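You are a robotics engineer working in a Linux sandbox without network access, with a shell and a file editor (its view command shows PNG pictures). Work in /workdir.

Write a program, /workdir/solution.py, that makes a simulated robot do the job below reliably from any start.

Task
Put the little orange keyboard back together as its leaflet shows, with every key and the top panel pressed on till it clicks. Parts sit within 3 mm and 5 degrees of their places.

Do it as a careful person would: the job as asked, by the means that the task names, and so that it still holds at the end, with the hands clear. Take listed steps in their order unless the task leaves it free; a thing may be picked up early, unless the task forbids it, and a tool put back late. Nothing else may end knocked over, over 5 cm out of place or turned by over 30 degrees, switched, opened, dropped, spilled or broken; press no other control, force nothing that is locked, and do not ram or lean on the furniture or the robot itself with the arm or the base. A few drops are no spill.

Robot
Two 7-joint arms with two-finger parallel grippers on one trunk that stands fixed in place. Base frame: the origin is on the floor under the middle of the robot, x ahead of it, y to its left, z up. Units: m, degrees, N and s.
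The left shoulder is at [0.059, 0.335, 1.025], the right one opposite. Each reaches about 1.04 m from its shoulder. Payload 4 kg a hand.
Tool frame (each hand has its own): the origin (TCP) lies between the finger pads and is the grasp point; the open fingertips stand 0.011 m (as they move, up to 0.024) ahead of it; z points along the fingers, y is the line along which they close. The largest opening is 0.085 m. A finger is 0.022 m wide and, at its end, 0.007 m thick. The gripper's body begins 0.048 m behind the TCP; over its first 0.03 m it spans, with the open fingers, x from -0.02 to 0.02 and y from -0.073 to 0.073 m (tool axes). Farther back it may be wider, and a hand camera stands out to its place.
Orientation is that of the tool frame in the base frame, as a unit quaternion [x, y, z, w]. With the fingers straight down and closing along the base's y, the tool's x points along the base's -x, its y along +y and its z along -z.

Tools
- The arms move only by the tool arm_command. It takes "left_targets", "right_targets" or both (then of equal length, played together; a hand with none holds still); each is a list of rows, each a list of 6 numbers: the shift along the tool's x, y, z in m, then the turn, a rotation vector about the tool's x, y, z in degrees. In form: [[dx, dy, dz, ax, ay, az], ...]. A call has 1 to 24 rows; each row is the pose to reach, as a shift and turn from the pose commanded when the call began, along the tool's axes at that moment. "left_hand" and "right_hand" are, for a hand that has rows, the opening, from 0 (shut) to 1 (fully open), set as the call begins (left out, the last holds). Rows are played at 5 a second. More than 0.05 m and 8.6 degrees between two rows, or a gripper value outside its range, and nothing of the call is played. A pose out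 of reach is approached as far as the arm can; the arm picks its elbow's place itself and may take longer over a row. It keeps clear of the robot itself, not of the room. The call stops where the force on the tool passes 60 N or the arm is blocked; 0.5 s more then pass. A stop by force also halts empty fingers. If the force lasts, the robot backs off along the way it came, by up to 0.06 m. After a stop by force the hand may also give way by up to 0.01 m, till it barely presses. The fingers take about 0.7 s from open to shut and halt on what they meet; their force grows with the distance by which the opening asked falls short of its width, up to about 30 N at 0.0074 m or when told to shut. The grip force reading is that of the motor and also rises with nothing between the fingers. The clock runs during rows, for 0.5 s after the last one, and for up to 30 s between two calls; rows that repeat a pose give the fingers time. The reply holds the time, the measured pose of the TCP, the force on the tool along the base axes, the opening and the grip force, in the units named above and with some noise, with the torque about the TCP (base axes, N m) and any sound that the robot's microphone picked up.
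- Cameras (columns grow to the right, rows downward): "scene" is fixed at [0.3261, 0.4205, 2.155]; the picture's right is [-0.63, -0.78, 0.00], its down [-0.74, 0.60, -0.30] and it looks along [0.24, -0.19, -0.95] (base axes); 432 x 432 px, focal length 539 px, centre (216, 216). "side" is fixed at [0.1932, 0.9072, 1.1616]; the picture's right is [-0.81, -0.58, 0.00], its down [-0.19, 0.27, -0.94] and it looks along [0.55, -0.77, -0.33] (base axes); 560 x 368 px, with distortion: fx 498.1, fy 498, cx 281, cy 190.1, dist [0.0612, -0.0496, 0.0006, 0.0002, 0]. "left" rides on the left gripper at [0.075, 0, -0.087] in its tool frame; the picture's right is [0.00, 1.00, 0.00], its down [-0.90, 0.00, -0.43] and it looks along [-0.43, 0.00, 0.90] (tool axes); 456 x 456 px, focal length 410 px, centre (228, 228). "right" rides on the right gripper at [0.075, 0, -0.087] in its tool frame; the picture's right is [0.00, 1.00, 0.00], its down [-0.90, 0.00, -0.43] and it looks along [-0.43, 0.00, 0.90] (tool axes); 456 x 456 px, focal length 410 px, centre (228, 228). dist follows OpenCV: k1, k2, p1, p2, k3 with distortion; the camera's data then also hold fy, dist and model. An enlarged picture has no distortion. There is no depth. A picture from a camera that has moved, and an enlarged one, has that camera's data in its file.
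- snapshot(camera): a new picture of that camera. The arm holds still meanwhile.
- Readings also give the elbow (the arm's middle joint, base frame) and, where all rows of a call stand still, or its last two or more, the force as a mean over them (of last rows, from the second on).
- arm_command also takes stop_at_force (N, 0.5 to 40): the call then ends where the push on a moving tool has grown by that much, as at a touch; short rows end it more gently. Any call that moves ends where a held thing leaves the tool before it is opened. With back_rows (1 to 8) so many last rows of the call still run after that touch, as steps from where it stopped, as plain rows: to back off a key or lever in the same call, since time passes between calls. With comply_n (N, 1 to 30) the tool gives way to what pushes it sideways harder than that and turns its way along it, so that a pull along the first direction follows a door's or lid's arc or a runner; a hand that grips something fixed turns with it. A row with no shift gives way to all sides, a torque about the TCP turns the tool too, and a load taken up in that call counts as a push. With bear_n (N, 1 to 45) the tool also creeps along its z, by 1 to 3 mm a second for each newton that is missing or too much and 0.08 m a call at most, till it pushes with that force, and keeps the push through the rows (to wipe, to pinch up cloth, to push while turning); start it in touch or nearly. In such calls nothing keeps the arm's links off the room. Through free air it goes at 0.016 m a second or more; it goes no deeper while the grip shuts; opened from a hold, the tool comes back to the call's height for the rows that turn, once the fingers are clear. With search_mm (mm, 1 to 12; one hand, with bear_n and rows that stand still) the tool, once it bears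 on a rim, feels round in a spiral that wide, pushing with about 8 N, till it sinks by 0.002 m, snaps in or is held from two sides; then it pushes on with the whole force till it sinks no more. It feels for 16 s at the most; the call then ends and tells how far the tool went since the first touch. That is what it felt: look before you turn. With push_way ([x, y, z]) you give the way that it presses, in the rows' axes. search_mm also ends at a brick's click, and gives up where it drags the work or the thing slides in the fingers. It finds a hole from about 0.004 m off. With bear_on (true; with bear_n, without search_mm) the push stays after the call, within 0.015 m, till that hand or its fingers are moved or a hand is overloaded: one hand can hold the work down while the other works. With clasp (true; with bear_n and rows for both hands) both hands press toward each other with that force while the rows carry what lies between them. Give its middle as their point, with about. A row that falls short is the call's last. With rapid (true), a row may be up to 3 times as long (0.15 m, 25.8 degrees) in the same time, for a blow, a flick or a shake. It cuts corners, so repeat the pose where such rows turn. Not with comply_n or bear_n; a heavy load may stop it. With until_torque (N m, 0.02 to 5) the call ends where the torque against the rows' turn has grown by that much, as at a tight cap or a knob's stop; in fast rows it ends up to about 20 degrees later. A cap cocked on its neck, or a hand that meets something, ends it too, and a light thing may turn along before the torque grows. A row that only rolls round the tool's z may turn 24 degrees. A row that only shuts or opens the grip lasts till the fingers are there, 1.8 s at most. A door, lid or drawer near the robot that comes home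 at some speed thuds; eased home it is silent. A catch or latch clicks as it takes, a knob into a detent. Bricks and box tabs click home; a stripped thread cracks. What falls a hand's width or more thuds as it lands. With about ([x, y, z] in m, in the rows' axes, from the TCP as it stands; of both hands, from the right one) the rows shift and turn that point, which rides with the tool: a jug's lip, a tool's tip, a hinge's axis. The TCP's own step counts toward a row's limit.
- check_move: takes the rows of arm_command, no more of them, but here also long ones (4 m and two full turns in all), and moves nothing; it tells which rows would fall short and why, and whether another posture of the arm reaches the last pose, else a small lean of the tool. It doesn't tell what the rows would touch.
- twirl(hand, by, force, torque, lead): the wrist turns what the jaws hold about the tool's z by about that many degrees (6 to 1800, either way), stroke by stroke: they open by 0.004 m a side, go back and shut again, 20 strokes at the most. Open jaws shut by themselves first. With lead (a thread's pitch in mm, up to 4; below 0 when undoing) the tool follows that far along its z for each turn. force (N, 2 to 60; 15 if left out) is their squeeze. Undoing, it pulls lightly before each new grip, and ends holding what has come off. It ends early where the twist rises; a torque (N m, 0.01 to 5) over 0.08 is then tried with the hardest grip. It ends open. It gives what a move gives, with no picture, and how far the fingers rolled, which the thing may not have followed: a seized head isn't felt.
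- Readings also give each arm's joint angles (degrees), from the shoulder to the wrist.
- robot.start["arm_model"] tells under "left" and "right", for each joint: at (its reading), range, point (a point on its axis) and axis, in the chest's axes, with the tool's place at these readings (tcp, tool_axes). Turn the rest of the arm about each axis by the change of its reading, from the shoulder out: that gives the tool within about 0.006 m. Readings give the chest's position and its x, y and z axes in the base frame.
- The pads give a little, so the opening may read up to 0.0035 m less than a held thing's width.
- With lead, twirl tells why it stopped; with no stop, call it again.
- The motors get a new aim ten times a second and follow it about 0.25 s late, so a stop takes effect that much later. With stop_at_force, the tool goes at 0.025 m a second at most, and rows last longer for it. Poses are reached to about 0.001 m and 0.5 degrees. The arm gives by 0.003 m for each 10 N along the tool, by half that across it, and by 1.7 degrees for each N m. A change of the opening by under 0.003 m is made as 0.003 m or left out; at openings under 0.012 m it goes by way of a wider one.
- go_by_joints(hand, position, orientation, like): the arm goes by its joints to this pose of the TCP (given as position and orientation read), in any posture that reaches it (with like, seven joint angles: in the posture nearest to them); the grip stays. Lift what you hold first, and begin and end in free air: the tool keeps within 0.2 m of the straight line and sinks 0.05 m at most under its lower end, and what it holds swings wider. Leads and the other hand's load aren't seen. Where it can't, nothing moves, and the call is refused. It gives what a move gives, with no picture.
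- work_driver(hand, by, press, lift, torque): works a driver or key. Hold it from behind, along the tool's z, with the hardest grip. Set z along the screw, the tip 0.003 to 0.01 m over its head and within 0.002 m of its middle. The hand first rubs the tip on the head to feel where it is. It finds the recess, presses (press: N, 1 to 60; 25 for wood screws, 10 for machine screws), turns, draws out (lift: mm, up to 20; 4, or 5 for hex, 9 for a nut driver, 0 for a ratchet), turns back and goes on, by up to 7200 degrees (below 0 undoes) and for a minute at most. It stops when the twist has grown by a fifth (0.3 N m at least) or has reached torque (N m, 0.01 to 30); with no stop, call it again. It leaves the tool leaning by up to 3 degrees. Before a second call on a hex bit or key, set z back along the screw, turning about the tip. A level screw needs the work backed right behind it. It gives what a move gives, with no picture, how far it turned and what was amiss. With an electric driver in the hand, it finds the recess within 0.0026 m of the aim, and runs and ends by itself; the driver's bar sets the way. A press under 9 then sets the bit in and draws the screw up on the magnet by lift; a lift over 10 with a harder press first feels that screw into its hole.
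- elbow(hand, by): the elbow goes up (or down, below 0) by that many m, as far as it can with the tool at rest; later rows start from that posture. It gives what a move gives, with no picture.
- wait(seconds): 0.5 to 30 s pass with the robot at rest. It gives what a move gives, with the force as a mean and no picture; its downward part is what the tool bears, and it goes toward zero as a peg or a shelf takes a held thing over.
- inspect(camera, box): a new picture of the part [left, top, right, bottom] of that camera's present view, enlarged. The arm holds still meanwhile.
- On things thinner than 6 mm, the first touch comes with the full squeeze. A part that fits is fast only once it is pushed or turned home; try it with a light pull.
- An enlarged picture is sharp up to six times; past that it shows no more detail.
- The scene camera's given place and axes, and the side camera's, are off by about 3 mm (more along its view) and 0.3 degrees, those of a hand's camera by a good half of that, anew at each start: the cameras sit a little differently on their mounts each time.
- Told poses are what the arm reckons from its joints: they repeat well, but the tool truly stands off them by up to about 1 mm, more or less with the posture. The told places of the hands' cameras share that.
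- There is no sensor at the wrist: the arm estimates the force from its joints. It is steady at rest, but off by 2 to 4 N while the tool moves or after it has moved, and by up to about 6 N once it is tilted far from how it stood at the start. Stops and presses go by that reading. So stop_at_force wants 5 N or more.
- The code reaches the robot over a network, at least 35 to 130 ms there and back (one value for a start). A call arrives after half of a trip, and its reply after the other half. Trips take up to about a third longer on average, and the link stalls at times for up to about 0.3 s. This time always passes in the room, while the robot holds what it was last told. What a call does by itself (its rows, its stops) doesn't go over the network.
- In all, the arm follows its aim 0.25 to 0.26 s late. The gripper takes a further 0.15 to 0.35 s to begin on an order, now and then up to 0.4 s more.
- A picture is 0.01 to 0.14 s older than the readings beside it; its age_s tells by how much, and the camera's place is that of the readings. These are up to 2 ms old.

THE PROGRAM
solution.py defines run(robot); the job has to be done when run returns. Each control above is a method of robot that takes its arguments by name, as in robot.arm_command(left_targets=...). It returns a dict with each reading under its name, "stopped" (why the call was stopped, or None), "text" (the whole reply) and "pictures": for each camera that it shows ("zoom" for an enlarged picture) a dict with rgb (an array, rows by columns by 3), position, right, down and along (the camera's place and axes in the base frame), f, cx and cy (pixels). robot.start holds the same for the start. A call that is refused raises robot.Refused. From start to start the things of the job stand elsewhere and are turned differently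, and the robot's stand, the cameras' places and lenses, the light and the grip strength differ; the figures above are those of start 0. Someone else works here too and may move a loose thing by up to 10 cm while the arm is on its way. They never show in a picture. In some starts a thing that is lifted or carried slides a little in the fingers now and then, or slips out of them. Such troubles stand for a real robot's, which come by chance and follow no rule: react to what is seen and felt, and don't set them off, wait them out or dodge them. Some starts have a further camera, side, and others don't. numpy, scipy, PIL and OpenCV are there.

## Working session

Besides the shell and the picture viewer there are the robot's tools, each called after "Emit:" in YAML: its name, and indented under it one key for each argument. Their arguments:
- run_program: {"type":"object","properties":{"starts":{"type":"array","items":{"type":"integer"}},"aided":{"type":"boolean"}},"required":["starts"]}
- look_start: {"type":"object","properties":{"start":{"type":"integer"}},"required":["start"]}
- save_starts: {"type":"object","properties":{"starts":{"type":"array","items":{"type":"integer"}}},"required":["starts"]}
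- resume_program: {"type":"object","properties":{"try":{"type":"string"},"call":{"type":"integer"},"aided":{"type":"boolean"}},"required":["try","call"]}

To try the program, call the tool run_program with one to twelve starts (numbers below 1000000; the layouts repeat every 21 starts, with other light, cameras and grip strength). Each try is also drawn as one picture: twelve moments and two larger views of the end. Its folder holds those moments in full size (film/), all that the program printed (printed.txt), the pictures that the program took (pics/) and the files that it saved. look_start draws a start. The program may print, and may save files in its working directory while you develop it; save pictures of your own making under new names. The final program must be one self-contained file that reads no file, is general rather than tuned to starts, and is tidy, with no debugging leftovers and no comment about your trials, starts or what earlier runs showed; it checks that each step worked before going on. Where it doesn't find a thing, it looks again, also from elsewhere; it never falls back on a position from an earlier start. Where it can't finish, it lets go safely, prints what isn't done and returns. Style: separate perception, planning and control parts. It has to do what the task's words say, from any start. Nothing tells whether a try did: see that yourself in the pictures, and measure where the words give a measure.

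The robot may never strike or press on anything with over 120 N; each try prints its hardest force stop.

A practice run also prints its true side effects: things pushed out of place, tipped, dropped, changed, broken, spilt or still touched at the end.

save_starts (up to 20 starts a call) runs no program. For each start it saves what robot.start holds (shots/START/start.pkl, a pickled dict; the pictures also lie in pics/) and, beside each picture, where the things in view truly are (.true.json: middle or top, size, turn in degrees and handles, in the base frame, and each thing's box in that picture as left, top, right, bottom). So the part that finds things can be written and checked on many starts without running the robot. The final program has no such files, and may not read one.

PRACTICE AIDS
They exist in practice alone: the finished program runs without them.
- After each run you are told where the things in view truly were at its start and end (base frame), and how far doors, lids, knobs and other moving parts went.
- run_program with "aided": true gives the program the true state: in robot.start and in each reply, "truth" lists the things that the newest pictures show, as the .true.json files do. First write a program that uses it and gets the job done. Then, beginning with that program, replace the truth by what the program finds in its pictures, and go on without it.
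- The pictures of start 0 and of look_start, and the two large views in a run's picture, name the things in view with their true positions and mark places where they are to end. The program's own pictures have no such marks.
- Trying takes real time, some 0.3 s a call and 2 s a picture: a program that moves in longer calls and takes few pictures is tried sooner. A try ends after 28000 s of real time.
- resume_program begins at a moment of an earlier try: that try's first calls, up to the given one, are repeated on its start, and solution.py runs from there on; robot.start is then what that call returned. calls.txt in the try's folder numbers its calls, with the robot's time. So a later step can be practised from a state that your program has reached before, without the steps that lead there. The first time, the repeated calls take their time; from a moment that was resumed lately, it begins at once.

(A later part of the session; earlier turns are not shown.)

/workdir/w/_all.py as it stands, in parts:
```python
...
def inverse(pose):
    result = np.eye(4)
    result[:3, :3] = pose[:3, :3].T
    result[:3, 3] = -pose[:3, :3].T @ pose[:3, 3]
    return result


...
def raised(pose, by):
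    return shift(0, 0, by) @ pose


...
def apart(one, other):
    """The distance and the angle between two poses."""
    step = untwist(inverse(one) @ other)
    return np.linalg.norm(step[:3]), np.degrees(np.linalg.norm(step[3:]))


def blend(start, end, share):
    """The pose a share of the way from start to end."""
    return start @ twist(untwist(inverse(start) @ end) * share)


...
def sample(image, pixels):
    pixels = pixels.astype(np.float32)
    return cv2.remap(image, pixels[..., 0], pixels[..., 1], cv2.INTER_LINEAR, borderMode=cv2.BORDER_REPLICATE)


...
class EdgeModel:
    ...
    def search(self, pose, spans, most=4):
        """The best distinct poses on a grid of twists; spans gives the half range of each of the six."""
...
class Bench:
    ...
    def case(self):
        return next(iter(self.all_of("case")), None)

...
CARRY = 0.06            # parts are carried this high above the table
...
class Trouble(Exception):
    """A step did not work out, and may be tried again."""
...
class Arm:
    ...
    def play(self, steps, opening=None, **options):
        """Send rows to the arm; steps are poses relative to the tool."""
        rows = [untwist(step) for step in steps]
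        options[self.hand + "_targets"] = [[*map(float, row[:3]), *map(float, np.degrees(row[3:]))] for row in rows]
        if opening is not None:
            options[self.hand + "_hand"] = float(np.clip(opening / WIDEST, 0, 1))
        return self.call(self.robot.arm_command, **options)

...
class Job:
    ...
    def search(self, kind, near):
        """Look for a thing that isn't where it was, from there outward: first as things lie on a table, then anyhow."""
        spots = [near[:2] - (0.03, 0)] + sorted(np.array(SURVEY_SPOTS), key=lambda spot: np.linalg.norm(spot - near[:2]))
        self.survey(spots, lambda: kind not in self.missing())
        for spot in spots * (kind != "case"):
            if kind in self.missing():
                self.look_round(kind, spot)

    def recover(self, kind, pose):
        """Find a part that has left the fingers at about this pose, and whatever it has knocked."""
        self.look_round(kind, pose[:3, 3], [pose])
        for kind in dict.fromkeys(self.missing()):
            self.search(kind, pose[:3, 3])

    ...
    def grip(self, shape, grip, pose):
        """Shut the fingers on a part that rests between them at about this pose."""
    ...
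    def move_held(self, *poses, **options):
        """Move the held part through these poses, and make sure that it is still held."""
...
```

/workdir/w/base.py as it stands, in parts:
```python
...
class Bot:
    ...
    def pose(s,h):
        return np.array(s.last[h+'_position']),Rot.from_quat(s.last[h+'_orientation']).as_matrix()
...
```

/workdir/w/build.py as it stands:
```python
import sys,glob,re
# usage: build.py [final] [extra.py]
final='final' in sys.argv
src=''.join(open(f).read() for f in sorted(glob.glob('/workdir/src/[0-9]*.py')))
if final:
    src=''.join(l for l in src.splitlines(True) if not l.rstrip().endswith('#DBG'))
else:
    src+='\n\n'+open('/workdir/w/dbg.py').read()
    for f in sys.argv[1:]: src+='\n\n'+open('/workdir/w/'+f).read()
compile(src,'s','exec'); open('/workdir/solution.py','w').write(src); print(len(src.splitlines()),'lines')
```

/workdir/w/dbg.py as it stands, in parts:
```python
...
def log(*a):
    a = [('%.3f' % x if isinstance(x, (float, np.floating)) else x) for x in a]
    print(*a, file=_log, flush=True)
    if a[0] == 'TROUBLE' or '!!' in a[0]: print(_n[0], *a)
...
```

View /workdir/w/a.png

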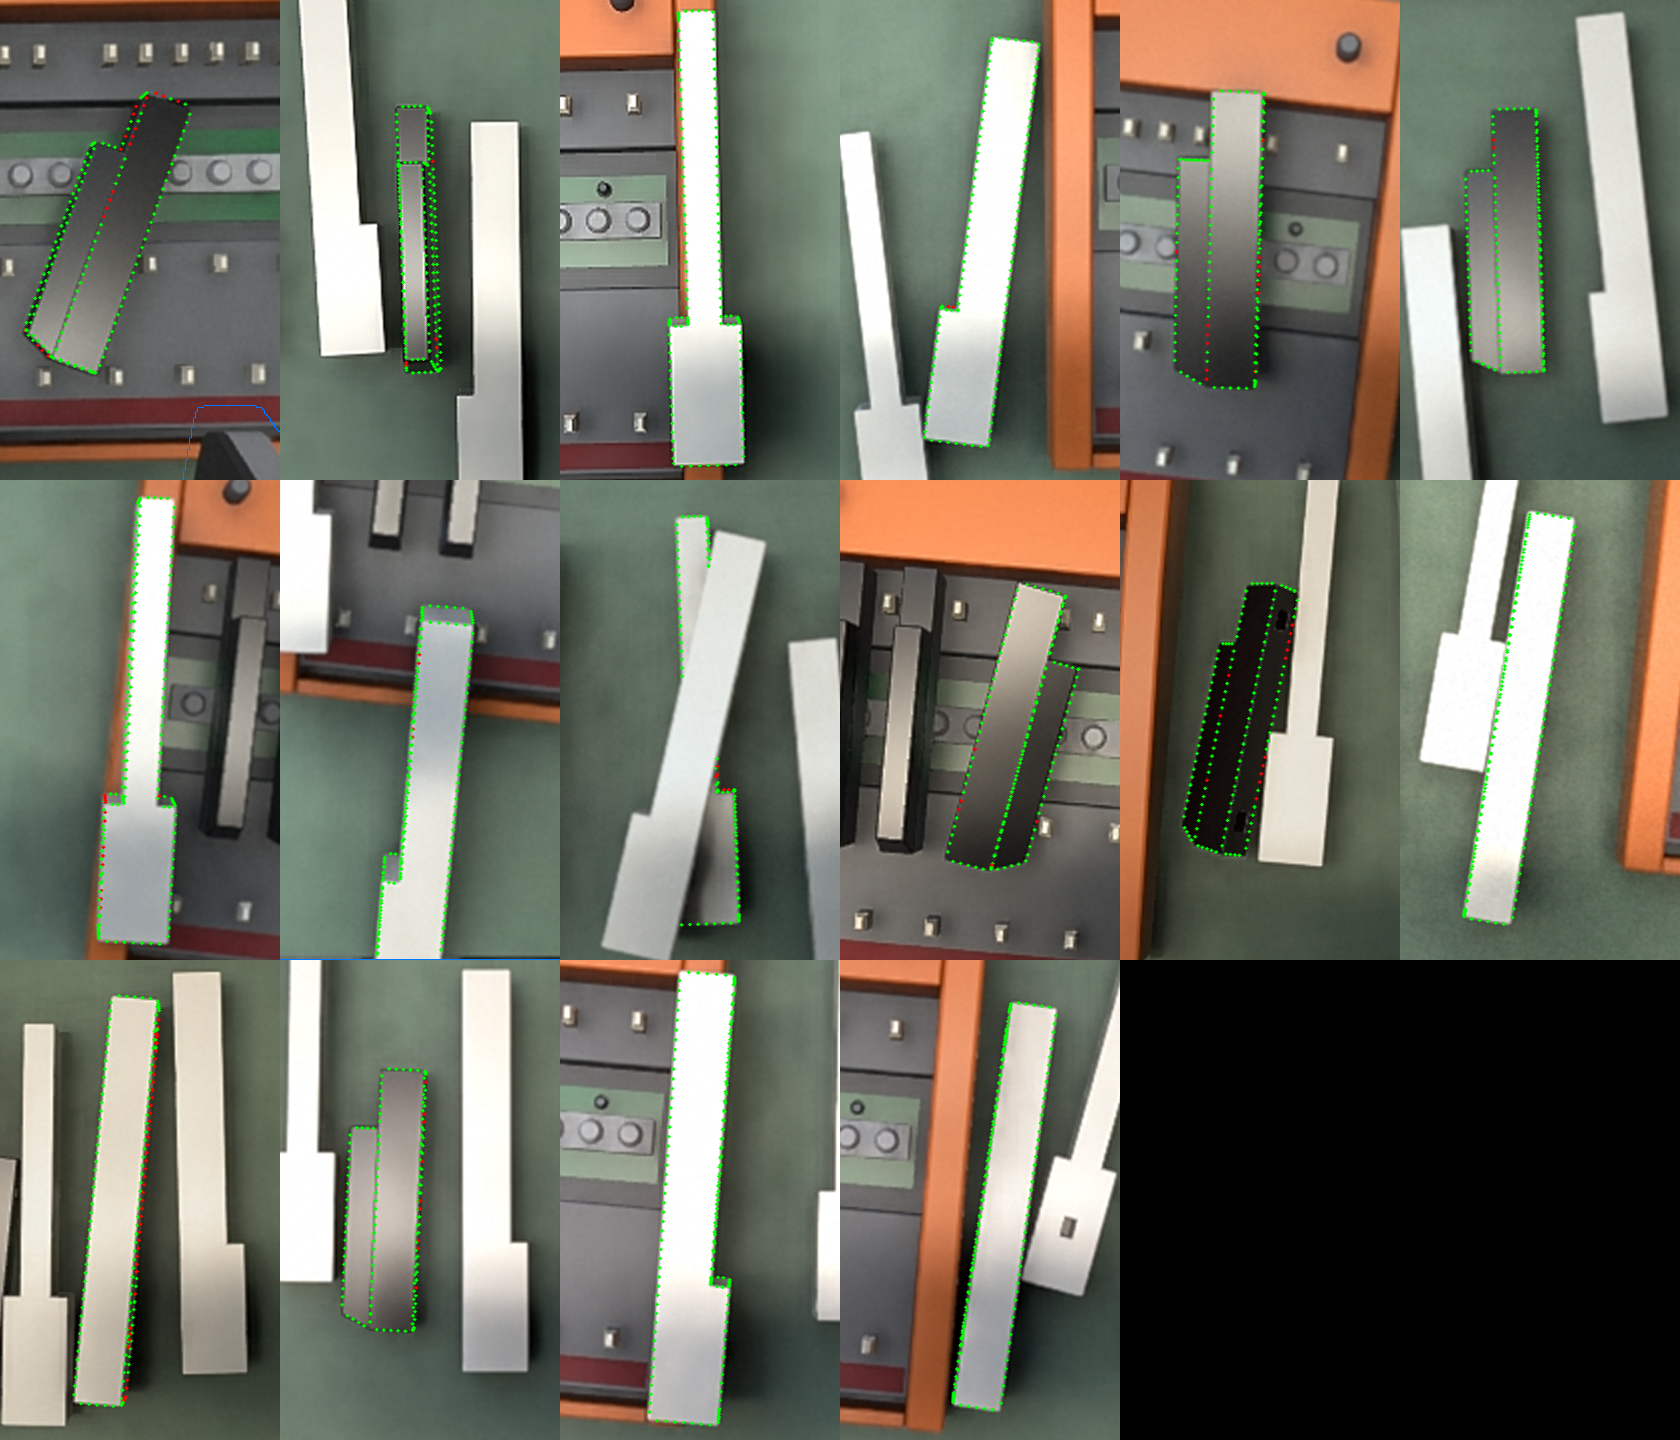

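```bash
cd /workdir; cat > w/e7.py <<'EOF'
# practice: let parts fall on the way
import random
_carry = Job.carry
_state = {}
def _dropping_carry(self, goal):
    import sys as _s
    n = 15 - len(self.to_do)
    if 'plan' not in _state:
        rnd = _state['rnd'] = random.Random(int(self.bench.case.pose[0, 3] * 1e5) + SEED)
        _state['plan'] = set(PICKS(rnd))
        print('drops at', sorted(_state['plan']))
    if _s._getframe(1).f_code.co_name != 'set_on_pegs' or n not in _state['plan']:
        return _carry(self, goal)
    _state['plan'].remove(n)
    share = _state['rnd'].uniform(0.15, 1.0)
    level, part = self.bench.table_z + CARRY, self.arm.pose @ self.held.in_hand
    start, end = raised(part, max(level - part[2, 3], 0)), raised(goal, max(level - goal[2, 3], 0))
    self.move_held(start, stride=0.02)
    L = apart(start, end)[0]
    a = max(0, min(1, (share * L - 0.02) / L)); b = min(1, a + 0.09 / L)
    self.move_held(blend(start, end, a))
    held = self.held; T = blend(start, end, b) @ inverse(held.in_hand); S = self.arm.pose
    k = max(1, int(round((b - a) * L / 0.03)))
    self.arm.play([inverse(S) @ blend(S, T, (i + 1) / k) for i in range(k)], held.grip.width + 0.004)
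    log('   !! forced drop', n, held.shape.kind, round(share, 2))
    self.held = None
    self.recover(held.shape.kind, blend(start, end, share))
    raise Trouble('forced drop')
Job.carry = _dropping_carry
SEED = 0
PICKS = lambda rnd: rnd.sample(range(1, 6), 2) + rnd.sample(range(6, 14), 2) + [rnd.choice((0, 14))]
EOF
python3 w/build.py e7.py
```

```text
2182 lines
```

Emit:
run_program:
  starts: [13,15,19]

```text
start 13: the program ran to its end; ended at 1016 s after 733 calls; force stops 0; side effects: none; picture: runs/029_start13/film.png
truly, at the start (base frame, m): keyboard case middle [0.693, 0.094, 0.764], turned -96.0 degrees; contact board middle [0.855, 0.245, 0.745], turned -93.0 degrees; black key middle [0.848, 0.424, 0.753], turned -64.0 degrees; black key middle [0.715, 0.529, 0.753], turned -125.0 degrees; black key middle [0.684, -0.288, 0.753], turned -90.0 degrees; black key middle [0.721, -0.317, 0.753], turned -90.0 degrees; black key middle [0.658, -0.376, 0.753], turned -79.0 degrees; white key middle [0.711, -0.117, 0.748], turned -91.0 degrees; white key middle [0.611, 0.241, 0.748], turned -92.0 degrees; white key middle [0.697, 0.352, 0.748], turned -87.0 degrees; white key middle [0.654, 0.422, 0.748], turned -94.0 degrees; white key middle [0.727, -0.073, 0.748], turned -88.0 degrees; white key middle [0.701, -0.23, 0.748], turned -96.0 degrees; white key middle [0.697, -0.166, 0.748], turned -86.0 degrees; white key middle [0.666, 0.288, 0.748], turned -88.0 degrees; top panel middle [0.869, -0.144, 0.749], turned -97.0 degrees
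truly, at the end (base frame, m): keyboard case middle [0.694, 0.094, 0.764], turned -96.0 degrees; contact board middle [0.699, 0.093, 0.753], turned -96.0 degrees; black key middle [0.709, 0.163, 0.773], turned -96.0 degrees; black key middle [0.707, 0.14, 0.773], turned -96.0 degrees; black key middle [0.702, 0.093, 0.773], turned -96.0 degrees; black key middle [0.7, 0.069, 0.773], turned -96.0 degrees; black key middle [0.697, 0.046, 0.773], turned -96.0 degrees; white key middle [0.68, 0.107, 0.768], turned -96.0 degrees; white key middle [0.675, 0.06, 0.768], turned -96.0 degrees; white key middle [0.682, 0.13, 0.768], turned -96.0 degrees; white key middle [0.687, 0.177, 0.768], turned -96.0 degrees; white key middle [0.684, 0.154, 0.768], turned -95.0 degrees; white key middle [0.677, 0.083, 0.768], turned -96.0 degrees; white key middle [0.673, 0.037, 0.768], turned -96.0 degrees; white key middle [0.67, 0.013, 0.768], turned -96.0 degrees; top panel middle [0.758, 0.087, 0.787], turned -96.0 degrees
12 TROUBLE the grip on the board failed
drops at [2, 4, 8, 12, 14]
31    !! forced drop 2 black key 0.830
34 TROUBLE forced drop
34    !! moving black key [760.   240.   740.28] 0.000 0.000
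60    !! forced drop 4 black key 0.980
63 TROUBLE forced drop
97    !! forced drop 8 D key 0.270
100 TROUBLE forced drop
120    !! moving D key [660.   420.   740.28] 0.000 0.000
150       !! 738.400 stopped in row 5 (right hand): the held thing left the tool; the commanded pose is now the measured one
150    !! slip E key [ 697.18 -165.68  750.97] from [ 697.17 -165.56  740.58]
153 TROUBLE the E key left the fingers
153    !! righting E key [ 615.41 -173.45  810.28] [ 680.   -180.    740.28] 0.000 -0.000
163       !! 814.800 stopped in row 5 (right hand): the held thing left the tool; the commanded pose is now the measured one
163    !! slip E key [ 679.47 -180.02  740.36] from [ 679.47 -180.02  740.36]
166 TROUBLE the E key left the fingers
180    !! slid 180 end key [-0.05 -0.09 -0.02 -0.    2.53  0.22] 1.000
188       !! 925.500 stopped in row 3 (right hand): the held thing left the tool; the commanded pose is now the measured one
192    !! forced drop 14 panel 0.790
195 TROUBLE forced drop

start 15: the program ran to its end; ended at 1278 s after 820 calls; force stops 0; side effects: none; picture: runs/029_start15/film.png
truly, at the start (base frame, m): keyboard case middle [0.669, 0.094, 0.764], turned -101.0 degrees; contact board middle [0.837, 0.312, 0.745], turned -87.0 degrees; black key middle [0.664, 0.47, 0.753], turned -102.0 degrees; black key middle [0.766, 0.546, 0.753], turned -92.0 degrees; black key middle [0.704, -0.286, 0.753], turned -96.0 degrees; black key middle [0.751, -0.334, 0.753], turned -93.0 degrees; black key middle [0.757, -0.38, 0.753], turned -70.0 degrees; white key middle [0.659, -0.123, 0.748], turned -95.0 degrees; white key middle [0.711, 0.256, 0.748], turned -86.0 degrees; white key middle [0.7, 0.355, 0.748], turned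 -92.0 degrees; white key middle [0.717, 0.415, 0.748], turned -94.0 degrees; white key middle [0.722, -0.07, 0.748], turned -94.0 degrees; white key middle [0.709, -0.238, 0.748], turned -86.0 degrees; white key middle [0.689, -0.189, 0.748], turned -89.0 degrees; white key middle [0.708, 0.301, 0.748], turned -88.0 degrees; top panel middle [0.843, -0.193, 0.749], turned -88.0 degrees
truly, at the end (base frame, m): keyboard case middle [0.672, 0.108, 0.764], turned -101.0 degrees; contact board middle [0.676, 0.106, 0.753], turned -101.0 degrees; black key middle [0.693, 0.175, 0.773], turned -101.0 degrees; black key middle [0.688, 0.152, 0.773], turned -101.0 degrees; black key middle [0.679, 0.106, 0.773], turned -101.0 degrees; black key middle [0.671, 0.06, 0.773], turned -101.0 degrees; black key middle [0.675, 0.083, 0.773], turned -101.0 degrees; white key middle [0.659, 0.122, 0.768], turned -101.0 degrees; white key middle [0.667, 0.168, 0.768], turned -101.0 degrees; white key middle [0.663, 0.145, 0.768], turned -101.0 degrees; white key middle [0.672, 0.191, 0.768], turned -101.0 degrees; white key middle [0.65, 0.076, 0.768], turned -101.0 degrees; white key middle [0.654, 0.099, 0.768], turned -101.0 degrees; white key middle [0.645, 0.053, 0.768], turned -101.0 degrees; white key middle [0.641, 0.03, 0.768], turned -101.0 degrees; top panel middle [0.735, 0.096, 0.787], turned -101.0 degrees
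drops at [2, 4, 9, 11, 14]
26    !! forced drop 2 black key 0.260
29 TROUBLE forced drop
29    !! righting black key [651.02 507.71 785.81] [740.   480.   739.51] 0.000 0.000
57    !! forced drop 4 black key 0.800
60 TROUBLE forced drop
60    !! moving black key [580.   -46.55 744.86] 0.000 90.000
74    !! righting black key [569.51 -50.49 785.81] [580.   -40.   739.51] 0.000 0.000
114 TROUBLE the D key doesn't lie as it did
127    !! forced drop 9 D key 0.270
130 TROUBLE forced drop
141       !! 812.000 stopped in row 3 (left hand): the held thing left the tool; the commanded pose is now the measured one
142    !! righting D key [626.55 -55.41 809.51] [700.   -60.   739.51] 0.000 0.000
162    !! forced drop 11 E key 0.760
165 TROUBLE forced drop
165    !! moving E key [660.   360.   739.51] 0.000 0.000
205    !! forced drop 14 panel 0.830
208 TROUBLE forced drop

start 19: the program ran to its end; ended at 1292 s after 858 calls; force stops 0; side effects: none; picture: runs/029_start19/film.png
truly, at the start (base frame, m): keyboard case middle [0.731, 0.091, 0.764], turned -101.0 degrees; contact board middle [0.826, 0.374, 0.745], turned -92.0 degrees; black key middle [0.652, 0.466, 0.753], turned -82.0 degrees; black key middle [0.603, 0.529, 0.753], turned -76.0 degrees; black key middle [0.679, -0.268, 0.753], turned -92.0 degrees; black key middle [0.684, -0.301, 0.753], turned -92.0 degrees; black key middle [0.674, -0.358, 0.753], turned -71.0 degrees; white key middle [0.714, -0.123, 0.748], turned -87.0 degrees; white key middle [0.729, 0.25, 0.748], turned -91.0 degrees; white key middle [0.634, 0.359, 0.748], turned -85.0 degrees; white key middle [0.72, 0.413, 0.748], turned -87.0 degrees; white key middle [0.7, -0.067, 0.748], turned -90.0 degrees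; white key middle [0.698, -0.219, 0.748], turned -86.0 degrees; white key middle [0.717, -0.175, 0.748], turned -90.0 degrees; white key middle [0.705, 0.295, 0.748], turned -92.0 degrees; top panel middle [0.846, -0.17, 0.749], turned -85.0 degrees
truly, at the end (base frame, m): keyboard case middle [0.723, 0.091, 0.764], turned -101.0 degrees; contact board middle [0.728, 0.09, 0.753], turned 79.0 degrees; black key middle [0.726, 0.066, 0.773], turned -101.0 degrees; black key middle [0.744, 0.158, 0.773], turned -101.0 degrees; black key middle [0.74, 0.135, 0.773], turned -101.0 degrees; black key middle [0.721, 0.043, 0.773], turned -101.0 degrees; black key middle [0.73, 0.089, 0.773], turned -101.0 degrees; white key middle [0.71, 0.105, 0.768], turned -101.0 degrees; white key middle [0.719, 0.151, 0.768], turned -101.0 degrees; white key middle [0.696, 0.036, 0.768], turned -101.0 degrees; white key middle [0.723, 0.174, 0.768], turned -101.0 degrees; white key middle [0.705, 0.082, 0.768], turned -101.0 degrees; white key middle [0.701, 0.059, 0.768], turned -101.0 degrees; white key middle [0.714, 0.128, 0.768], turned -101.0 degrees; white key middle [0.692, 0.013, 0.768], turned -101.0 degrees; top panel middle [0.786, 0.078, 0.787], turned -101.0 degrees
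drops at [1, 5, 6, 11, 14]
19    !! forced drop 1 black key 0.290
22 TROUBLE forced drop
22    !! moving E key [680.   480.   740.11] 0.000 0.000
34    !! slid 34 black key [ 2.35 -0.08 -4.29 -0.11 -1.97 -0.04] 0.949
49       !! 303.600 stopped in row 5 (right hand): the held thing left the tool; the commanded pose is now the measured one
49    !! slip black key [ 690.92 -246.78  800.06] from [ 684.18 -301.3   740.09]
52 TROUBLE the black key left the fingers
61    !! righting black key [609.51 369.51 786.41] [720.   360.   740.11] 0.000 0.000
77    !! moving black key [ 700.   -280.    740.11] 0.000 0.000
85    !! forced drop 5 black key 0.470
88 TROUBLE forced drop
88    !! moving D key [ 700.   -280.    740.11] 0.000 0.000
90       !! 536.000 stopped in row 8 (right hand): the held thing left the tool; the commanded pose is now the measured one
90    !! slip D key [ 698.91 -186.73  800.31] from [699.29 -64.9  740.08]
93 TROUBLE the D key left the fingers
93    !! moving black key [620.   -46.55 745.46] 0.000 90.000
98    !! righting black key [631.02 -52.29 786.41] [620.   -60.   740.11] 0.000 0.000
117    !! forced drop 6 C key 0.410
120 TROUBLE forced drop
139    !! righting D key [ 585.66 -174.34  810.11] [ 700.   -120.    740.11] 0.000 0.000
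145 TROUBLE the D key didn't stay on its tail
145    !! moving D key [ 600.   -120.    740.11] 0.000 0.000
146 TROUBLE the D key doesn't lie as it did
146    !! moving D key [ 600.   -120.    740.11] 0.000 0.000
184    !! forced drop 11 E key 0.970
187 TROUBLE forced drop
222    !! forced drop 14 panel 0.510
225 TROUBLE forced drop
```

```bash
cd /workdir/runs; grep -v -e '^   rel' -e '^   case' -e '^   held' -e '^     press' -e 'rough' -e '   stray' 029_start13/log.txt | cut -c1-260 | sed -n 1,200p
```

```text
survey 1 0.740 0.080 ['black key', 'black key', 'black key', 'black key', 'black key', 'C key', 'C key', 'D key', 'D key', 'D key', 'E key', 'E key', 'end key', 'panel']
survey 2 0.740 0.280 ['black key', 'black key', 'black key', 'black key', 'black key', 'C key', 'C key', 'D key', 'D key', 'D key', 'E key', 'E key', 'panel']
survey 3 0.740 0.480 ['black key', 'black key', 'black key', 'black key', 'black key', 'C key', 'C key', 'D key', 'D key', 'D key', 'E key', 'E key', 'panel']
survey 4 0.740 -0.120 ['black key', 'black key', 'black key', 'black key', 'black key']
survey 5 0.740 -0.320 []
      ! 60.700 None stopped in row 3 (right hand): the force on the tool changed by as muc []
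table right 740.280 737.917 [ 0.6  -0.12  0.77]
take board [855.43 243.96 740.28] 87.384 left cost 1.500 skew 30 [-20.    0.    3.2] room 8.116
   again 7 board ('board', array([ 0.76,  1.05, -1.17,  0.04, -0.01, -0.17]), np.float64(0.97))
   between 8 [ 0.24  0.36  0.04 -0.13 -0.29  0.39] [-0.   -0.36 -0.96  0.16 -0.08  0.02] 0.978
   gripped 9 [ 0.01 -0.02 -3.55  0.   -0.   -0.  ] 0.331
round [10, 11, 12] board [854.42 244.77 740.28] [] []
TROUBLE the grip on the board failed
take board [861.92 244.76 738.7 ] 108.486 left cost 0.750 skew 15 [-20.    0.    3.2] room 7.685
   again 13 board ('board', array([ 0.89,  0.09,  0.12, -1.16,  0.06, -0.18]), np.float64(0.98))
   between 14 [ 0.7  -0.23 -0.06  0.1   0.18  0.25] [-0.36 -0.6  -1.29  0.21 -0.11  0.09] 0.984
   gripped 15 [-0.11 -0.03 -1.85 -0.29  0.14  0.02] 0.983
   at place 19 [ 0.09  0.32 -0.46 -0.3  -0.07  0.  ] 0.978
take black key [847.51 422.56 739.36] 26.272 left cost 0.000 skew 0 [-20.   0.  14.] room 18.204
   again 20 black key ('black key', array([ 0.21,  0.31,  0.33,  0.06, -0.  , -0.32]), np.float64(1.0))
   between 21 [ 0.17 -0.03 -0.13  0.07  0.1   0.15] [ 0.69  0.79 -1.31 -0.07 -0.06  0.02] 0.935
   gripped 22 [ 0.29  0.39 -0.63 -0.05  0.06  0.52] 0.927
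   at place 27 [ 1.09  0.74 -3.59  1.65 -1.32 -0.21] 0.869
      ! 166.600 snap stopped in row 1 (left hand): the force on the tool changed by as much []
   touch True [ 0.48  0.42 -0.81]
   pressed 0 1 [ 0.48  0.42 -0.81]
   at place 28 [ 2.25  0.77 -5.67  1.84 -0.96 -0.21] 0.869
take black key [713.46 527.69 740.28] -33.936 left cost 0.000 skew 0 [-20.   0.  14.] room 18.204
   again 29 black key ('black key', array([-0.61,  1.85, -0.89,  0.14,  0.01, -0.42]), np.float64(0.95))
   between 30 [-0.32  0.19  0.63  0.05 -0.36 -0.09] [ 0.3   0.35 -1.24 -0.15  0.09 -0.04] 0.880
   gripped 31 [ 1.01 -0.18 -0.06 -0.02  0.06 -0.66] 0.967
   !! forced drop 2 black key 0.830
round [32, 33, 34] black key [707.18 205.84 800.28] [] [('black key', array([691.56, 181.04, 758.75]), array([-0.55, -0.05, -0.14]))]
TROUBLE forced drop
   !! moving black key [760.   240.   740.28] 0.000 0.000
take black key [691.56 181.04 758.75] -0.551 left cost 2.310 skew 0 [-32.25   0.    20.45] room 2.265
   again 35 black key ('black key', array([ 0.2 , -0.04,  0.09,  0.3 , -0.1 , -0.05]), np.float64(0.9))
   gripped 36 [-0.13  0.29  0.16 -0.04 -0.03  0.6 ] 0.965
round [37, 38, 39] black key [760.   240.   740.28] [] []
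take black key [760.19 239.61 739.24] -0.034 left cost 0.000 skew 0 [-20.   0.  14.] room 11.656
   again 40 black key ('black key', array([-0.34,  0.4 , -0.01,  0.51,  0.38,  0.02]), np.float64(0.97))
   between 41 [ 0.6   0.01  0.36  0.05  0.13 -0.12] [ 0.38  0.4  -0.99 -0.01  0.01 -0.04] 0.930
   gripped 42 [-0.8   0.12 -0.26 -0.01 -0.    0.22] 0.988
   at place 47 [-0.18  0.09  1.84  0.    0.23  0.13] 0.978
      ! 270.300 None stopped in row 1 (left hand): the force on the tool changed by as much []
   touch True [0.41 0.   0.29]
      ! 272.500 snap None []
   pressed 0 1 [-0.19  0.4  -0.91]
   at place 48 [-0.18  0.18  0.75  0.11  0.59  0.07] 0.970
take black key [ 685.31 -289.57  740.28] 0.344 right cost 1.000 skew 0 [-28.   0.  14.] room 6.512
   again 49 black key ('black key', array([-0.61,  1.21, -0.03,  0.03,  0.01,  0.17]), np.float64(0.89))
   between 50 [ 0.48 -0.19 -0.52 -0.03 -0.01  0.25] [-0.63  0.07 -0.17 -0.09  0.02 -0.08] 0.932
   gripped 51 [-0.38 -0.07 -0.57 -0.01  0.02 -0.43] 0.962
   at place 56 [-0.17  0.26  1.96  0.13  0.01  0.36] 0.961
      ! 307.000 None stopped in row 1 (right hand): the force on the tool changed by as muc []
   touch True [-0.7   0.97  0.99]
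      ! 309.200 snap None []
   pressed 0 1 [-0.3   0.67  0.09]
   at place 57 [-0.04  0.28  0.85  0.22  0.02  0.02] 0.925
take black key [ 721.03 -317.03  740.28] -1.227 right cost 0.000 skew 0 [-20.   0.  14.] room 18.204
   again 58 black key ('black key', array([-0.03, -0.26, -0.18, -0.01, -0.  ,  1.09]), np.float64(0.9))
   between 59 [ 1.51 -0.62 -0.19 -0.03  0.13  0.22] [-0.17 -0.14 -0.05 -0.35  0.04 -0.02] 0.928
   gripped 60 [-0.34 -0.03 -0.6   0.03  0.01 -0.58] 0.968
   !! forced drop 4 black key 0.980
round [61, 62, 63] black key [699.79  59.53 800.28] [] [('black key', array([699.04,  69.44, 759.89]), array([-5.99, -0.03, -0.33]))]
TROUBLE forced drop
   at place 64 [-0.18 -0.2   1.97 -0.83 -0.11  0.01] 0.923
      ! 352.500 None stopped in row 1 (right hand): the force on the tool changed by as muc []
   touch True [0.57 0.6  1.29]
      ! 354.700 snap None []
   pressed 0 1 [-0.03  0.1  -0.01]
   at place 65 [-0.03 -0.2   0.9  -0.93 -0.08  0.17] 0.921
take black key [ 658.28 -375.9   740.28] 10.726 right cost 0.000 skew 0 [-20.   0.  14.] room 18.204
   again 66 black key ('black key', array([-0.28,  0.38,  0.03, -0.01, -0.02,  0.62]), np.float64(0.94))
   between 67 [ 0.03 -0.05  0.4  -0.03  0.19  0.1 ] [-0.31 -0.15  0.11 -0.3   0.06 -0.11] 0.975
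   gripped 68 [-0.71  0.08 -0.05  0.09  0.04 -0.35] 0.988
   at place 73 [-0.2   0.    2.06 -0.6  -0.02 -0.39] 0.866
      ! 387.200 snap stopped in row 1 (right hand): the force on the tool changed by as muc []
   touch True [-0.43  0.29 -0.01]
   pressed 0 1 [-0.43  0.29 -0.01]
   at place 74 [-0.06  0.09  0.9  -0.27  0.09 -0.12] 0.929
take C key [653.19 420.07 740.28] -3.418 left cost 0.000 skew 0 [-46.    0.   10.5] room 15.125
   again 75 C key ('C key', array([-0.06,  1.61, -0.53,  0.  ,  0.06, -0.12]), np.float64(1.0))
   between 76 [-0.15 -0.16  0.5   0.06 -0.12  0.02] [ 0.17  0.73 -1.06  0.02  0.15 -0.  ] 1.000
   gripped 77 [ 0.16  0.22 -0.01  0.01  0.19  0.24] 1.000
   at place 83 [-0.12 -0.19  1.72  0.02  0.02  0.14] 1.000
      ! 422.400 None stopped in row 1 (left hand): the force on the tool changed by as much []
   touch True [ 0.27 -0.27 -0.61]
      ! 426.100 snap None []
   pressed 0 1 [-0.13 -0.27 -1.21]
   at place 84 [ 0.05 -0.16  0.78  0.06 -0.03  0.22] 1.000
take C key [ 710.86 -117.27  741.46] -0.880 right cost 1.000 skew 0 [-56.    0.   10.5] room 3.977
      refused it found no way there; nothing moved
   again 85 C key ('C key', array([ 0.24,  0.13, -0.31,  0.22, -0.02,  0.13]), np.float64(1.0))
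   between 86 [-0.11  0.68 -0.25 -0.   -0.27 -0.26] [-0.05 -0.32  1.14  0.04 -0.21 -0.09] 1.000
   gripped 87 [ 0.5   0.06  0.59  0.03 -0.13 -0.01] 1.000
   at place 93 [-0.15 -0.24  3.03  0.02  0.51  0.1 ] 1.000
      ! 457.500 None stopped in row 1 (right hand): the force on the tool changed by as muc []
   touch True [0.11 0.24 0.49]
      ! 462.400 snap None []
   pressed 0 1 [-0.59 -0.86 -0.71]
   at place 94 [ 0.08 -0.06  1.85  0.03  0.66 -0.01] 1.000
take D key [610.8  239.99 740.3 ] -1.434 left cost 0.000 skew 0 [-46.    0.   10.5] room 14.752
   again 95 D key ('D key', array([-0.57,  1.42, -0.67,  0.02,  0.  , -0.06]), np.float64(1.0))
   between 96 [-0.18  0.11 -0.31  0.06  0.13 -0.01] [ 0.42  0.45 -1.16  0.    0.02  0.05] 1.000
   gripped 97 [ 0.84  0.38 -0.5   0.    0.06  0.39] 0.905
   !! forced drop 8 D key 0.270
round [98, 99, 100] D key [630.98 217.72 800.28] [] []
TROUBLE forced drop
take D key [727.12 -73.71 740.32] 2.227 right cost 0.000 skew 0 [-46.    0.   10.5] room 13.302
   again 101 D key ('D key', array([-0.16,  0.15,  0.45,  0.34,  0.03,  0.01]), np.float64(1.0))
   between 102 [-0.52  0.07  0.71 -0.2   0.24 -0.03] [-0.11  0.27  0.05 -0.   -0.1  -0.02] 1.000
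   gripped 103 [-0.17  0.04 -0.75 -0.   -0.03  0.  ] 1.000
   at place 109 [ 0.93 -0.37  4.88  0.03 -2.53  0.17] 1.000
      ! 551.500 None stopped in row 1 (left hand): the force on the tool changed by as much []
   touch True [ 0.55 -0.83 -0.71]
      ! 555.200 snap None []
   pressed 0 1 [ 0.35 -1.03 -1.31]
   at place 110 [ 0.05 -0.12  0.78  0.01 -0.01  0.2 ] 1.000
take D key [ 701.27 -231.08  740.28] -5.709 right cost 0.000 skew 0 [-46.    0.   10.5] room 13.980
   again 111 D key ('D key', array([-0.48,  0.81,  0.21,  0.  ,  0.04,  0.08]), np.float64(1.0))
   between 112 [ 0.39  1.62  0.3  -0.02  0.07 -0.02] [ 0.03 -0.48 -0.05  0.01 -0.04 -0.04] 1.000
   gripped 113 [-0.42  0.47 -0.23 -0.    0.01  0.44] 1.000
   at place 119 [-0.08 -0.29  2.86 -0.   -0.89 -0.05] 1.000
      ! 606.800 None stopped in row 1 (right hand): the force on the tool changed by as muc []
   touch True [-0.18  0.07  0.29]
      ! 610.500 snap None []
   pressed 0 1 [-0.48  0.07 -0.21]
   at place 120 [ 0.1  -0.11  1.36 -0.    0.31  0.06] 1.000
   !! moving D key [660.   420.   740.28] 0.000 0.000
take D key [650.93 258.73 739.28] -6.749 left cost 1.501 skew 0 [-5.15  0.   10.25] room 2.936
   again 121 D key ('D key', array([ 0.22,  0.31,  0.66,  1.1 , -0.07, -0.05]), np.float64(1.0))
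   between 122 [ 0.74  0.08 -0.28 -0.03  0.08 -0.16] [-0.41  0.59 -0.45  0.01  0.14  0.02] 1.000
   gripped 123 [-1.49 -0.01 -0.65  0.   -0.02 -0.37] 1.000
round [124, 125, 126] D key [660.   420.   740.28] [] []
take D key [661.41 419.14 739.56] 0.218 left cost 0.000 skew 0 [-46.    0.   10.5] room 15.125
   again 127 D key ('D key', array([-0.1 ,  0.65,  0.07,  0.52,  0.2 ,  0.03]), np.float64(1.0))
   between 128 [ 0.42  0.06 -0.59 -0.12 -0.01  0.08] [-0.02  0.13 -1.24  0.    0.08  0.01] 1.000
   gripped 129 [ 0.33 -0.14 -0.77  0.    0.03 -0.21] 0.905
   at place 136 [ 0.11  0.01  2.29  0.   -1.26 -0.22] 1.000
      ! 680.200 None stopped in row 1 (left hand): the force on the tool changed by as much []
   touch True [ 0.24 -0.83 -0.31]
      ! 683.900 snap None []
   pressed 0 1 [-0.36 -0.23 -1.31]
   at place 137 [ 0.02  0.01  0.93  0.03 -0.06  0.16] 1.000
take E key [697.09 351.37 739.92] 3.601 left cost 0.000 skew 0 [-46.    0.   10.5] room 14.298
   again 138 E key ('E key', array([ 0.11,  0.33, -0.37,  0.28,  0.08, -0.02]), np.float64(1.0))
   between 139 [ 0.23 -0.01 -0.49 -0.05  0.13 -0.1 ] [-0.2   0.41 -1.08 -0.02  0.19 -0.11] 1.000
   gripped 140 [ 0.18  0.17 -1.31  0.    0.18  0.17] 1.000
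   at place 146 [-0.08  0.09  1.82 -0.   -0.32 -0.09] 1.000
      ! 714.900 None stopped in row 1 (left hand): the force on the tool changed by as much []
   touch True [ 0.17  0.2  -0.51]
      ! 718.600 snap None []
   pressed 0 1 [ 0.07  0.8  -1.11]
   at place 147 [ 0.01 -0.01  0.65  0.03 -0.41  0.  ] 1.000
take E key [ 697.63 -166.05  740.28] 4.060 right cost 0.000 skew 0 [-46.    0.   10.5] room 15.125
   again 148 E key ('E key', array([-0.59,  0.31,  0.66, -0.  ,  0.04,  0.07]), np.float64(1.0))
   between 149 [ 0.03 -0.49 -0.   -0.01 -0.35 -0.38] [-0.11  0.1   0.19 -0.04  0.03 -0.02] 1.000
   gripped 150 [ 0.28 -0.49  0.5  -0.02 -0.07 -0.59] 1.000
      !! 738.400 stopped in row 5 (right hand): the held thing left the tool; the commanded pose is now the measured one
      ! 738.400 None stopped in row 5 (right hand): the held thing left the tool; the comma []
   !! slip E key [ 697.18 -165.68  750.97] from [ 697.17 -165.56  740.58]
round [151, 152, 153] E key [ 697.18 -165.68  750.97] [] [('E key', array([ 686.14, -177.31,  750.28]), array([  6.1 ,   3.33, -90.33]))]
TROUBLE the E key left the fingers
   !! righting E key [ 615.41 -173.45  810.28] [ 680.   -180.    740.28] 0.000 -0.000
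take E key [ 686.14 -177.31  750.28] 6.098 right cost 1.774 skew 0 [-46.   1.   8.] room 15.591
   again 154 E key ('E key', array([ 0.09,  0.3 , -0.01,  0.52,  0.07,  0.01]), np.float64(0.95))
   gripped 155 [-0.02  0.19  0.5   0.03 -0.49  0.03] 0.867
   stood [-0.24  0.25 -0.38  0.16 -0.08  0.3 ] [ 1.8 -0.3  3.2]
   standing 156 [-0.29  0.35 -1.08  1.1  -0.25  0.07] 0.881
   gripped 157 [ 0.39 -0.25 -0.01 -0.03  0.   -0.31] 0.856
round [158, 159, 160] E key [ 680.   -180.    740.28] [] []
take E key [ 680.17 -180.15  740.98] -0.162 right cost 0.000 skew 0 [-46.    0.   10.5] room 15.125
   again 161 E key ('E key', array([-0.54,  0.02, -0.3 ,  0.03,  0.17,  0.03]), np.float64(1.0))
   between 162 [-0.26 -0.21 -0.77 -0.1   0.13  0.08] [-0.12  0.19  0.25 -0.03  0.05  0.04] 1.000
   gripped 163 [ 0.43  0.13 -0.87 -0.02  0.    0.13] 1.000
      !! 814.800 stopped in row 5 (right hand): the held thing left the tool; the commanded pose is now the measured one
      ! 814.800 None stopped in row 5 (right hand): the held thing left the tool; the comma []
   !! slip E key [ 679.47 -180.02  740.36] from [ 679.47 -180.02  740.36]
round [164, 165, 166] E key [ 679.47 -180.02  740.36] [] []
TROUBLE the E key left the fingers
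take E key [ 681.29 -180.36  740.3 ] -0.230 right cost 0.000 skew 0 [-46.    0.   10.5] room 15.125
   again 167 E key ('E key', array([-0.66, -0.13,  0.56, -0.32,  0.01,  0.04]), np.float64(1.0))
   between 168 [ 0.19 -0.5   0.26  0.09  0.24 -0.04] [ 0.1   0.17  0.06 -0.04  0.01  0.02] 1.000
   gripped 169 [-0.29 -0.22  0.32 -0.02 -0.04 -0.26] 1.000
   at place 175 [-0.09 -0.08  2.31 -0.03  0.39  0.32] 1.000
      ! 854.200 None stopped in row 1 (right hand): the force on the tool changed by as muc []
   touch True [0.17 0.32 0.19]
      ! 858.000 snap None []
   pressed 0 1 [-0.23  0.12 -0.41]
   at place 176 [ 0.11  0.02  0.85 -0.03  0.2  -0.01] 1.000
take end key [666.73 290.89 740.48] -1.773 left cost 0.000 skew 0 [-46.    0.   10.5] room 15.125
   again 177 end key ('end key', array([-0.2 ,  0.05, -1.11,  0.2 ,  0.02, -0.04]), np.float64(1.0))
   between 178 [ 0.29 -0.89  0.21  0.08 -0.12 -0.08] [-0.05  0.77 -0.88  0.    0.28  0.01] 1.000
   gripped 179 [-0.44 -0.2  -0.98  0.01  0.27 -0.28] 1.000
   !! slid 180 end key [-0.05 -0.09 -0.02 -0.    2.53  0.22] 1.000
   at place 186 [-0.26  0.14  1.47  0.04 -0.02 -0.18] 1.000
      ! 900.000 None stopped in row 1 (left hand): the force on the tool changed by as much []
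   touch True [ 0.33 -1.13 -0.31]
      ! 903.800 snap None []
```

```bash
cd /workdir/runs; grep -v -e '^   rel' -e '^   case' -e '^   held' -e '^     press' -e 'rough' -e '   stray' 029_start13/log.txt | cut -c1-260 | sed -n '201,$p'; echo; grep -n -A12 -B6 "812.0" 029_start15/log.txt | cut -c1-250; echo;  grep -n -B22 -A30 "didn't stay" 029_start19/log.txt | cut -c1-250; grep -h "at place" 029*/log.txt | awk '{print}' | python3 -c "
import sys,re
for l in sys.stdin:
    v=list(map(float,re.search(r'\[(.*)\]',l).group(1).split()))
    if abs(v[0])>0.9 or abs(v[1])>0.7 or v[2]<-0.5 or float(l.split()[-1])<0.8: print(l.rstrip())"
```

```text
   pressed 0 1 [ 0.23 -0.83 -1.11]
   at place 187 [0.14 0.04 0.27 0.09 1.21 0.15] 1.000
drag panel right [[-100.    0.    0.]]
   again 188 panel ('panel', array([-0.84,  0.16, -0.38, -0.06, -0.01,  0.09]), np.float64(1.0))
      ! 920.300 None stopped in row 1 (right hand): the force on the tool changed by as muc []
     drag [ 0.3 -1.7 20.3] [ 759.06 -141.74  756.88]
      !! 925.500 stopped in row 3 (right hand): the held thing left the tool; the commanded pose is now the measured one
      ! 925.500 None stopped in row 3 (right hand): the held thing left the tool; the comma []
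take panel [ 769.63 -140.31  739.68] -7.037 right cost 0.750 skew 0 [  0.  -10.    7.5] room 13.565
   again 190 panel ('panel', array([ 0.4 ,  0.79, -0.1 ,  0.04,  0.  , -0.04]), np.float64(0.87))
   between 191 [-0.36  0.48 -0.16  0.06  0.02  0.03] [-0.43  0.13 -0.01 -0.21  0.05 -0.03] 0.963
   gripped 192 [ 0.01  0.64 -0.64 -0.09  0.   -0.21] 0.995
   !! forced drop 14 panel 0.790
round [193, 194, 195] panel [716.66  45.55 800.28] [] [('panel', array([709.54,  70.92, 786.66]), array([-5.64, -0.45, -0.27]))]
TROUBLE forced drop
take panel [709.54  70.92 786.66] -5.643 right cost 0.750 skew 0 [  0.  -10.    7.5] room 10.685
   again 196 panel ('panel', array([-0.25, -0.74,  0.02, -0.12, -0.12, -0.05]), np.float64(0.89))
   gripped 197 [-0.    0.56 -0.54 -0.11  0.1  -0.14] 0.986
   at place 202 [ 0.04  0.11  1.99 -0.28 -0.03 -0.08] 0.970
      ! 1004.000 None stopped in row 1 (right hand): the force on the tool changed by as muc []
   touch True [ 0.7  -0.62  1.69]
      ! 1007.700 snap None []
   pressed 0 1 [-0.1  -0.92  0.29]
   at place 203 [ 0.09  0.17  0.81 -0.27  0.06  0.01] 0.962

330-   case 140 [ 0.09 -0.28  0.19  0.03  0.05 -0.03] 0.886
331-   at place 140 [-0.08 -0.05  0.57 -0.01 -0.52  0.17] 1.000
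332-drag case left [[ 0. 16.  0.]]
333-   again 141 case ('case', array([-0.3 ,  0.95, -1.36,  0.06,  0.07, -0.04]), np.float64(0.83))
334-      ! 808.100 None stopped in row 1 (left hand): the force on the tool changed by as much []
335-     drag [-2.  -0.6 23.4] [746.26  98.41 776.65]
336:      !! 812.000 stopped in row 3 (left hand): the held thing left the tool; the commanded pose is now the measured one
337:      ! 812.000 None stopped in row 3 (left hand): the held thing left the tool; the comman []
338-   !! righting D key [626.55 -55.41 809.51] [700.   -60.   739.51] 0.000 0.000
339-take D key [695.54 -31.68 749.15] -7.838 right cost 1.774 skew 0 [-46.    -1.     7.92] room 5.851
340-   again 143 D key ('D key', array([-0.52, -0.39,  1.15,  1.09,  0.03,  0.28]), np.float64(0.93))
341-   gripped 144 [ 0.03 -0.32 -0.22 -0.    0.27 -0.08] 0.968
342-   stood [-0.73 -0.28 -1.09  0.22  0.29 -0.16] [ 0.8 -4.   1.7]
343-   standing 145 [-0.28  0.06 -0.71  0.15  0.32 -0.07] 0.915
344-   gripped 146 [-1.26 -0.45  0.05  0.01 -0.03 -0.59] 0.859
345-   rough 147 D key [(np.float64(0.88), 80), (np.float64(0.88), 79), (np.float64(0.58), 17), (np.float64(0.38), -27), (np.float64(0.51), -344), (np.float64(0.26), -55), (np.float64(0.59), -708), (np.float64(0.37), -44)]
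346-   stray D key [701.13 -59.67 740.69] ypr [-0.12  0.29 -1.27] 0.882 79.506
347-round [147, 148, 149] D key [700.   -60.   739.51] [] []
348-take D key [701.13 -59.67 740.69] -0.124 right cost 0.000 skew 0 [-46.    0.   10.5] room 9.968
349-   again 150 D key ('D key', array([ 0.03,  0.84, -1.33,  1.27, -0.31,  0.11]), np.float64(1.0))

311-      ! 790.000 None stopped in row 1 (right hand): the force on the tool changed by as muc []
312-   touch True [ 0.45 -0.51  0.26]
313-     press 14 [-1.6 -0.1  5.7] [664.03 115.44 776.29]
314-     press 24 [-0.5 -0.9 11.5] [664.09 115.43 776.2 ]
315-     press 33 [-0.3 -0.8 17.9] [664.06 115.42 776.12]
316-     press 41 [-1.8 -1.4 23.6] [664.08 115.46 776.13]
317-      ! 794.900 snap None []
318-     press 45 [-2.3 -3.5 39.4] [663.63 115.25 775.77]
319-   pressed 0 1 [-0.85 -1.11 -0.44]
320-   case 139 [ 0.08  0.04  0.17 -0.08  0.11 -0.07] 0.834
321-   at place 139 [ 0.1  -0.06  1.72  0.05  0.6  -0.07] 1.000
322-   !! righting D key [ 585.66 -174.34  810.11] [ 700.   -120.    740.11] 0.000 0.000
323-take D key [ 694.28 -195.09  747.86] -2.536 right cost 3.318 skew 0 [-55.     5.5    7.88] room 1.414
324-   again 140 D key ('D key', array([ 0.44,  0.53,  0.49,  0.1 , -0.  ,  0.03]), np.float64(0.99))
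325-   gripped 141 [ 0.51  0.39 -0.11  0.03 -0.05  0.06] 0.959
326-   stood [ 0.03  0.6  -0.51  0.27  0.06 -0.24] [-1.1 -1.1  1.6]
327-   standing 142 [-1.87  3.41 -3.08  0.11 -0.9  -0.02] 0.468
328-   rough 143 D key [(np.float64(0.8), 61), (np.float64(0.18), -82), (np.float64(0.19), -72), (np.float64(0.23), -73), (np.float64(0.17), -502), (np.float64(0.2), -81), (np.float64(0.19), -92), (np.float64(0.26), -130)]
329-   stray D key [ 580.92 -168.83  809.81] ypr [-114.4    89.78   19.66] 0.782 62.889
330-   stray D key [ 580.92 -168.83  809.81] ypr [-114.4    89.78   19.66] 0.782 62.889
331-   stray D key [ 580.92 -168.83  809.81] ypr [-114.4    89.78   19.66] 0.782 62.889
332-round [143, 144, 145] D key [ 585.66 -174.34  810.11] [] [('D key', array([ 580.92, -168.83,  809.81]), array([-114.4 ,   89.78,   19.66]))]
333:TROUBLE the D key didn't stay on its tail
334-   !! moving D key [ 600.   -120.    740.11] 0.000 0.000
335-take D key [ 580.92 -168.83  809.81] -114.402 right cost 0.074 skew 0 [-5.15  0.    3.75] room 20.000
336-   again 146 D key ('D key', array([-0.92,  0.71, -0.32, -0.08, -0.05, -0.13]), np.float64(0.86))
337-TROUBLE the D key doesn't lie as it did
338-   !! moving D key [ 600.   -120.    740.11] 0.000 0.000
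339-take D key [ 581.65 -169.09  810.73] -146.216 right cost 0.074 skew 0 [-5.15  0.    3.75] room 20.000
340-   again 147 D key ('D key', array([-0.18, -0.34, -0.2 ,  0.08, -0.11, -0.02]), np.float64(0.89))
341-   gripped 148 [ 1.83 -0.03 -0.03 -0.    0.01 -0.17] 1.000
342-   rough 149 D key [(np.float64(0.9), 88), (np.float64(0.91), 89), (np.float64(0.44), -14), (np.float64(0.4), -24), (np.float64(0.21), -62), (np.float64(0.58), -529), (np.float64(0.39), -23), (np.float64(0.31), -41)]
343-   stray D key [ 599.01 -119.57  740.07] ypr [-0.27  0.47  0.3 ] 0.914 89.282
344-round [149, 150, 151] D key [ 600.   -120.    740.11] [] []
345-take D key [729.25 250.83 740.75] -0.797 left cost 0.000 skew 0 [-46.    0.   10.5] room 3.730
346-   again 152 D key ('D key', array([-0.42,  0.17, -0.55,  0.05,  0.1 ,  0.08]), np.float64(1.0))
347-   between 153 [-0.21  0.27 -0.04  0.23  0.13  0.1 ] [-0.07 -0.15  0.55 -0.   -0.17  0.02] 1.000
348-   gripped 154 [-0.21 -0.25 -0.6  -0.01 -0.01 -0.26] 1.000
349-   held 155 [0.03 0.02 0.   0.   0.   0.02] 1.000
350-   case 155 [ 0.33  0.08  0.95  0.23 -0.26  0.21] 0.892
351-   rel [ 0.12  1.09 40.43 -0.08  0.41 -0.12]
352-   held 156 [-0.08 -0.07  0.01  0.   -0.    0.03] 1.000
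353-   case 156 [ 0.06 -0.04  0.3  -0.07 -0.34 -0.03] 0.929
354-   rel [-0.84  0.05 29.01 -0.01  0.75 -0.06]
355-   held 157 [-0.    0.01  0.01  0.   -0.   -0.01] 1.000
356-   case 157 [ 0.29 -0.29  0.1  -0.1  -0.08  0.1 ] 0.881
357-   rel [ 0.59  0.07 19.81  0.08 -0.56 -0.12]
358-   held 158 [-0.05  0.01  0.01  0.   -0.   -0.  ] 1.000
359-   case 158 [ 0.01  0.25 -0.16 -0.1  -0.03  0.02] 0.838
360-   rel [ 0.33 -0.01 12.06  0.22  0.12 -0.09]
361-   held 159 [-0.03 -0.01  0.01  0.   -0.   -0.02] 1.000
362-   case 159 [ 0.06 -0.24 -0.    0.04 -0.1   0.08] 0.804
363-   rel [ 0.28 -0.08  5.69  0.18  0.18 -0.2 ]
   at place 27 [ 1.09  0.74 -3.59  1.65 -1.32 -0.21] 0.869
   at place 28 [ 2.25  0.77 -5.67  1.84 -0.96 -0.21] 0.869
   at place 109 [ 0.93 -0.37  4.88  0.03 -2.53  0.17] 1.000
   at place 138 [ 0.91  0.01  6.03  0.01 -0.01  0.1 ] 1.000
```

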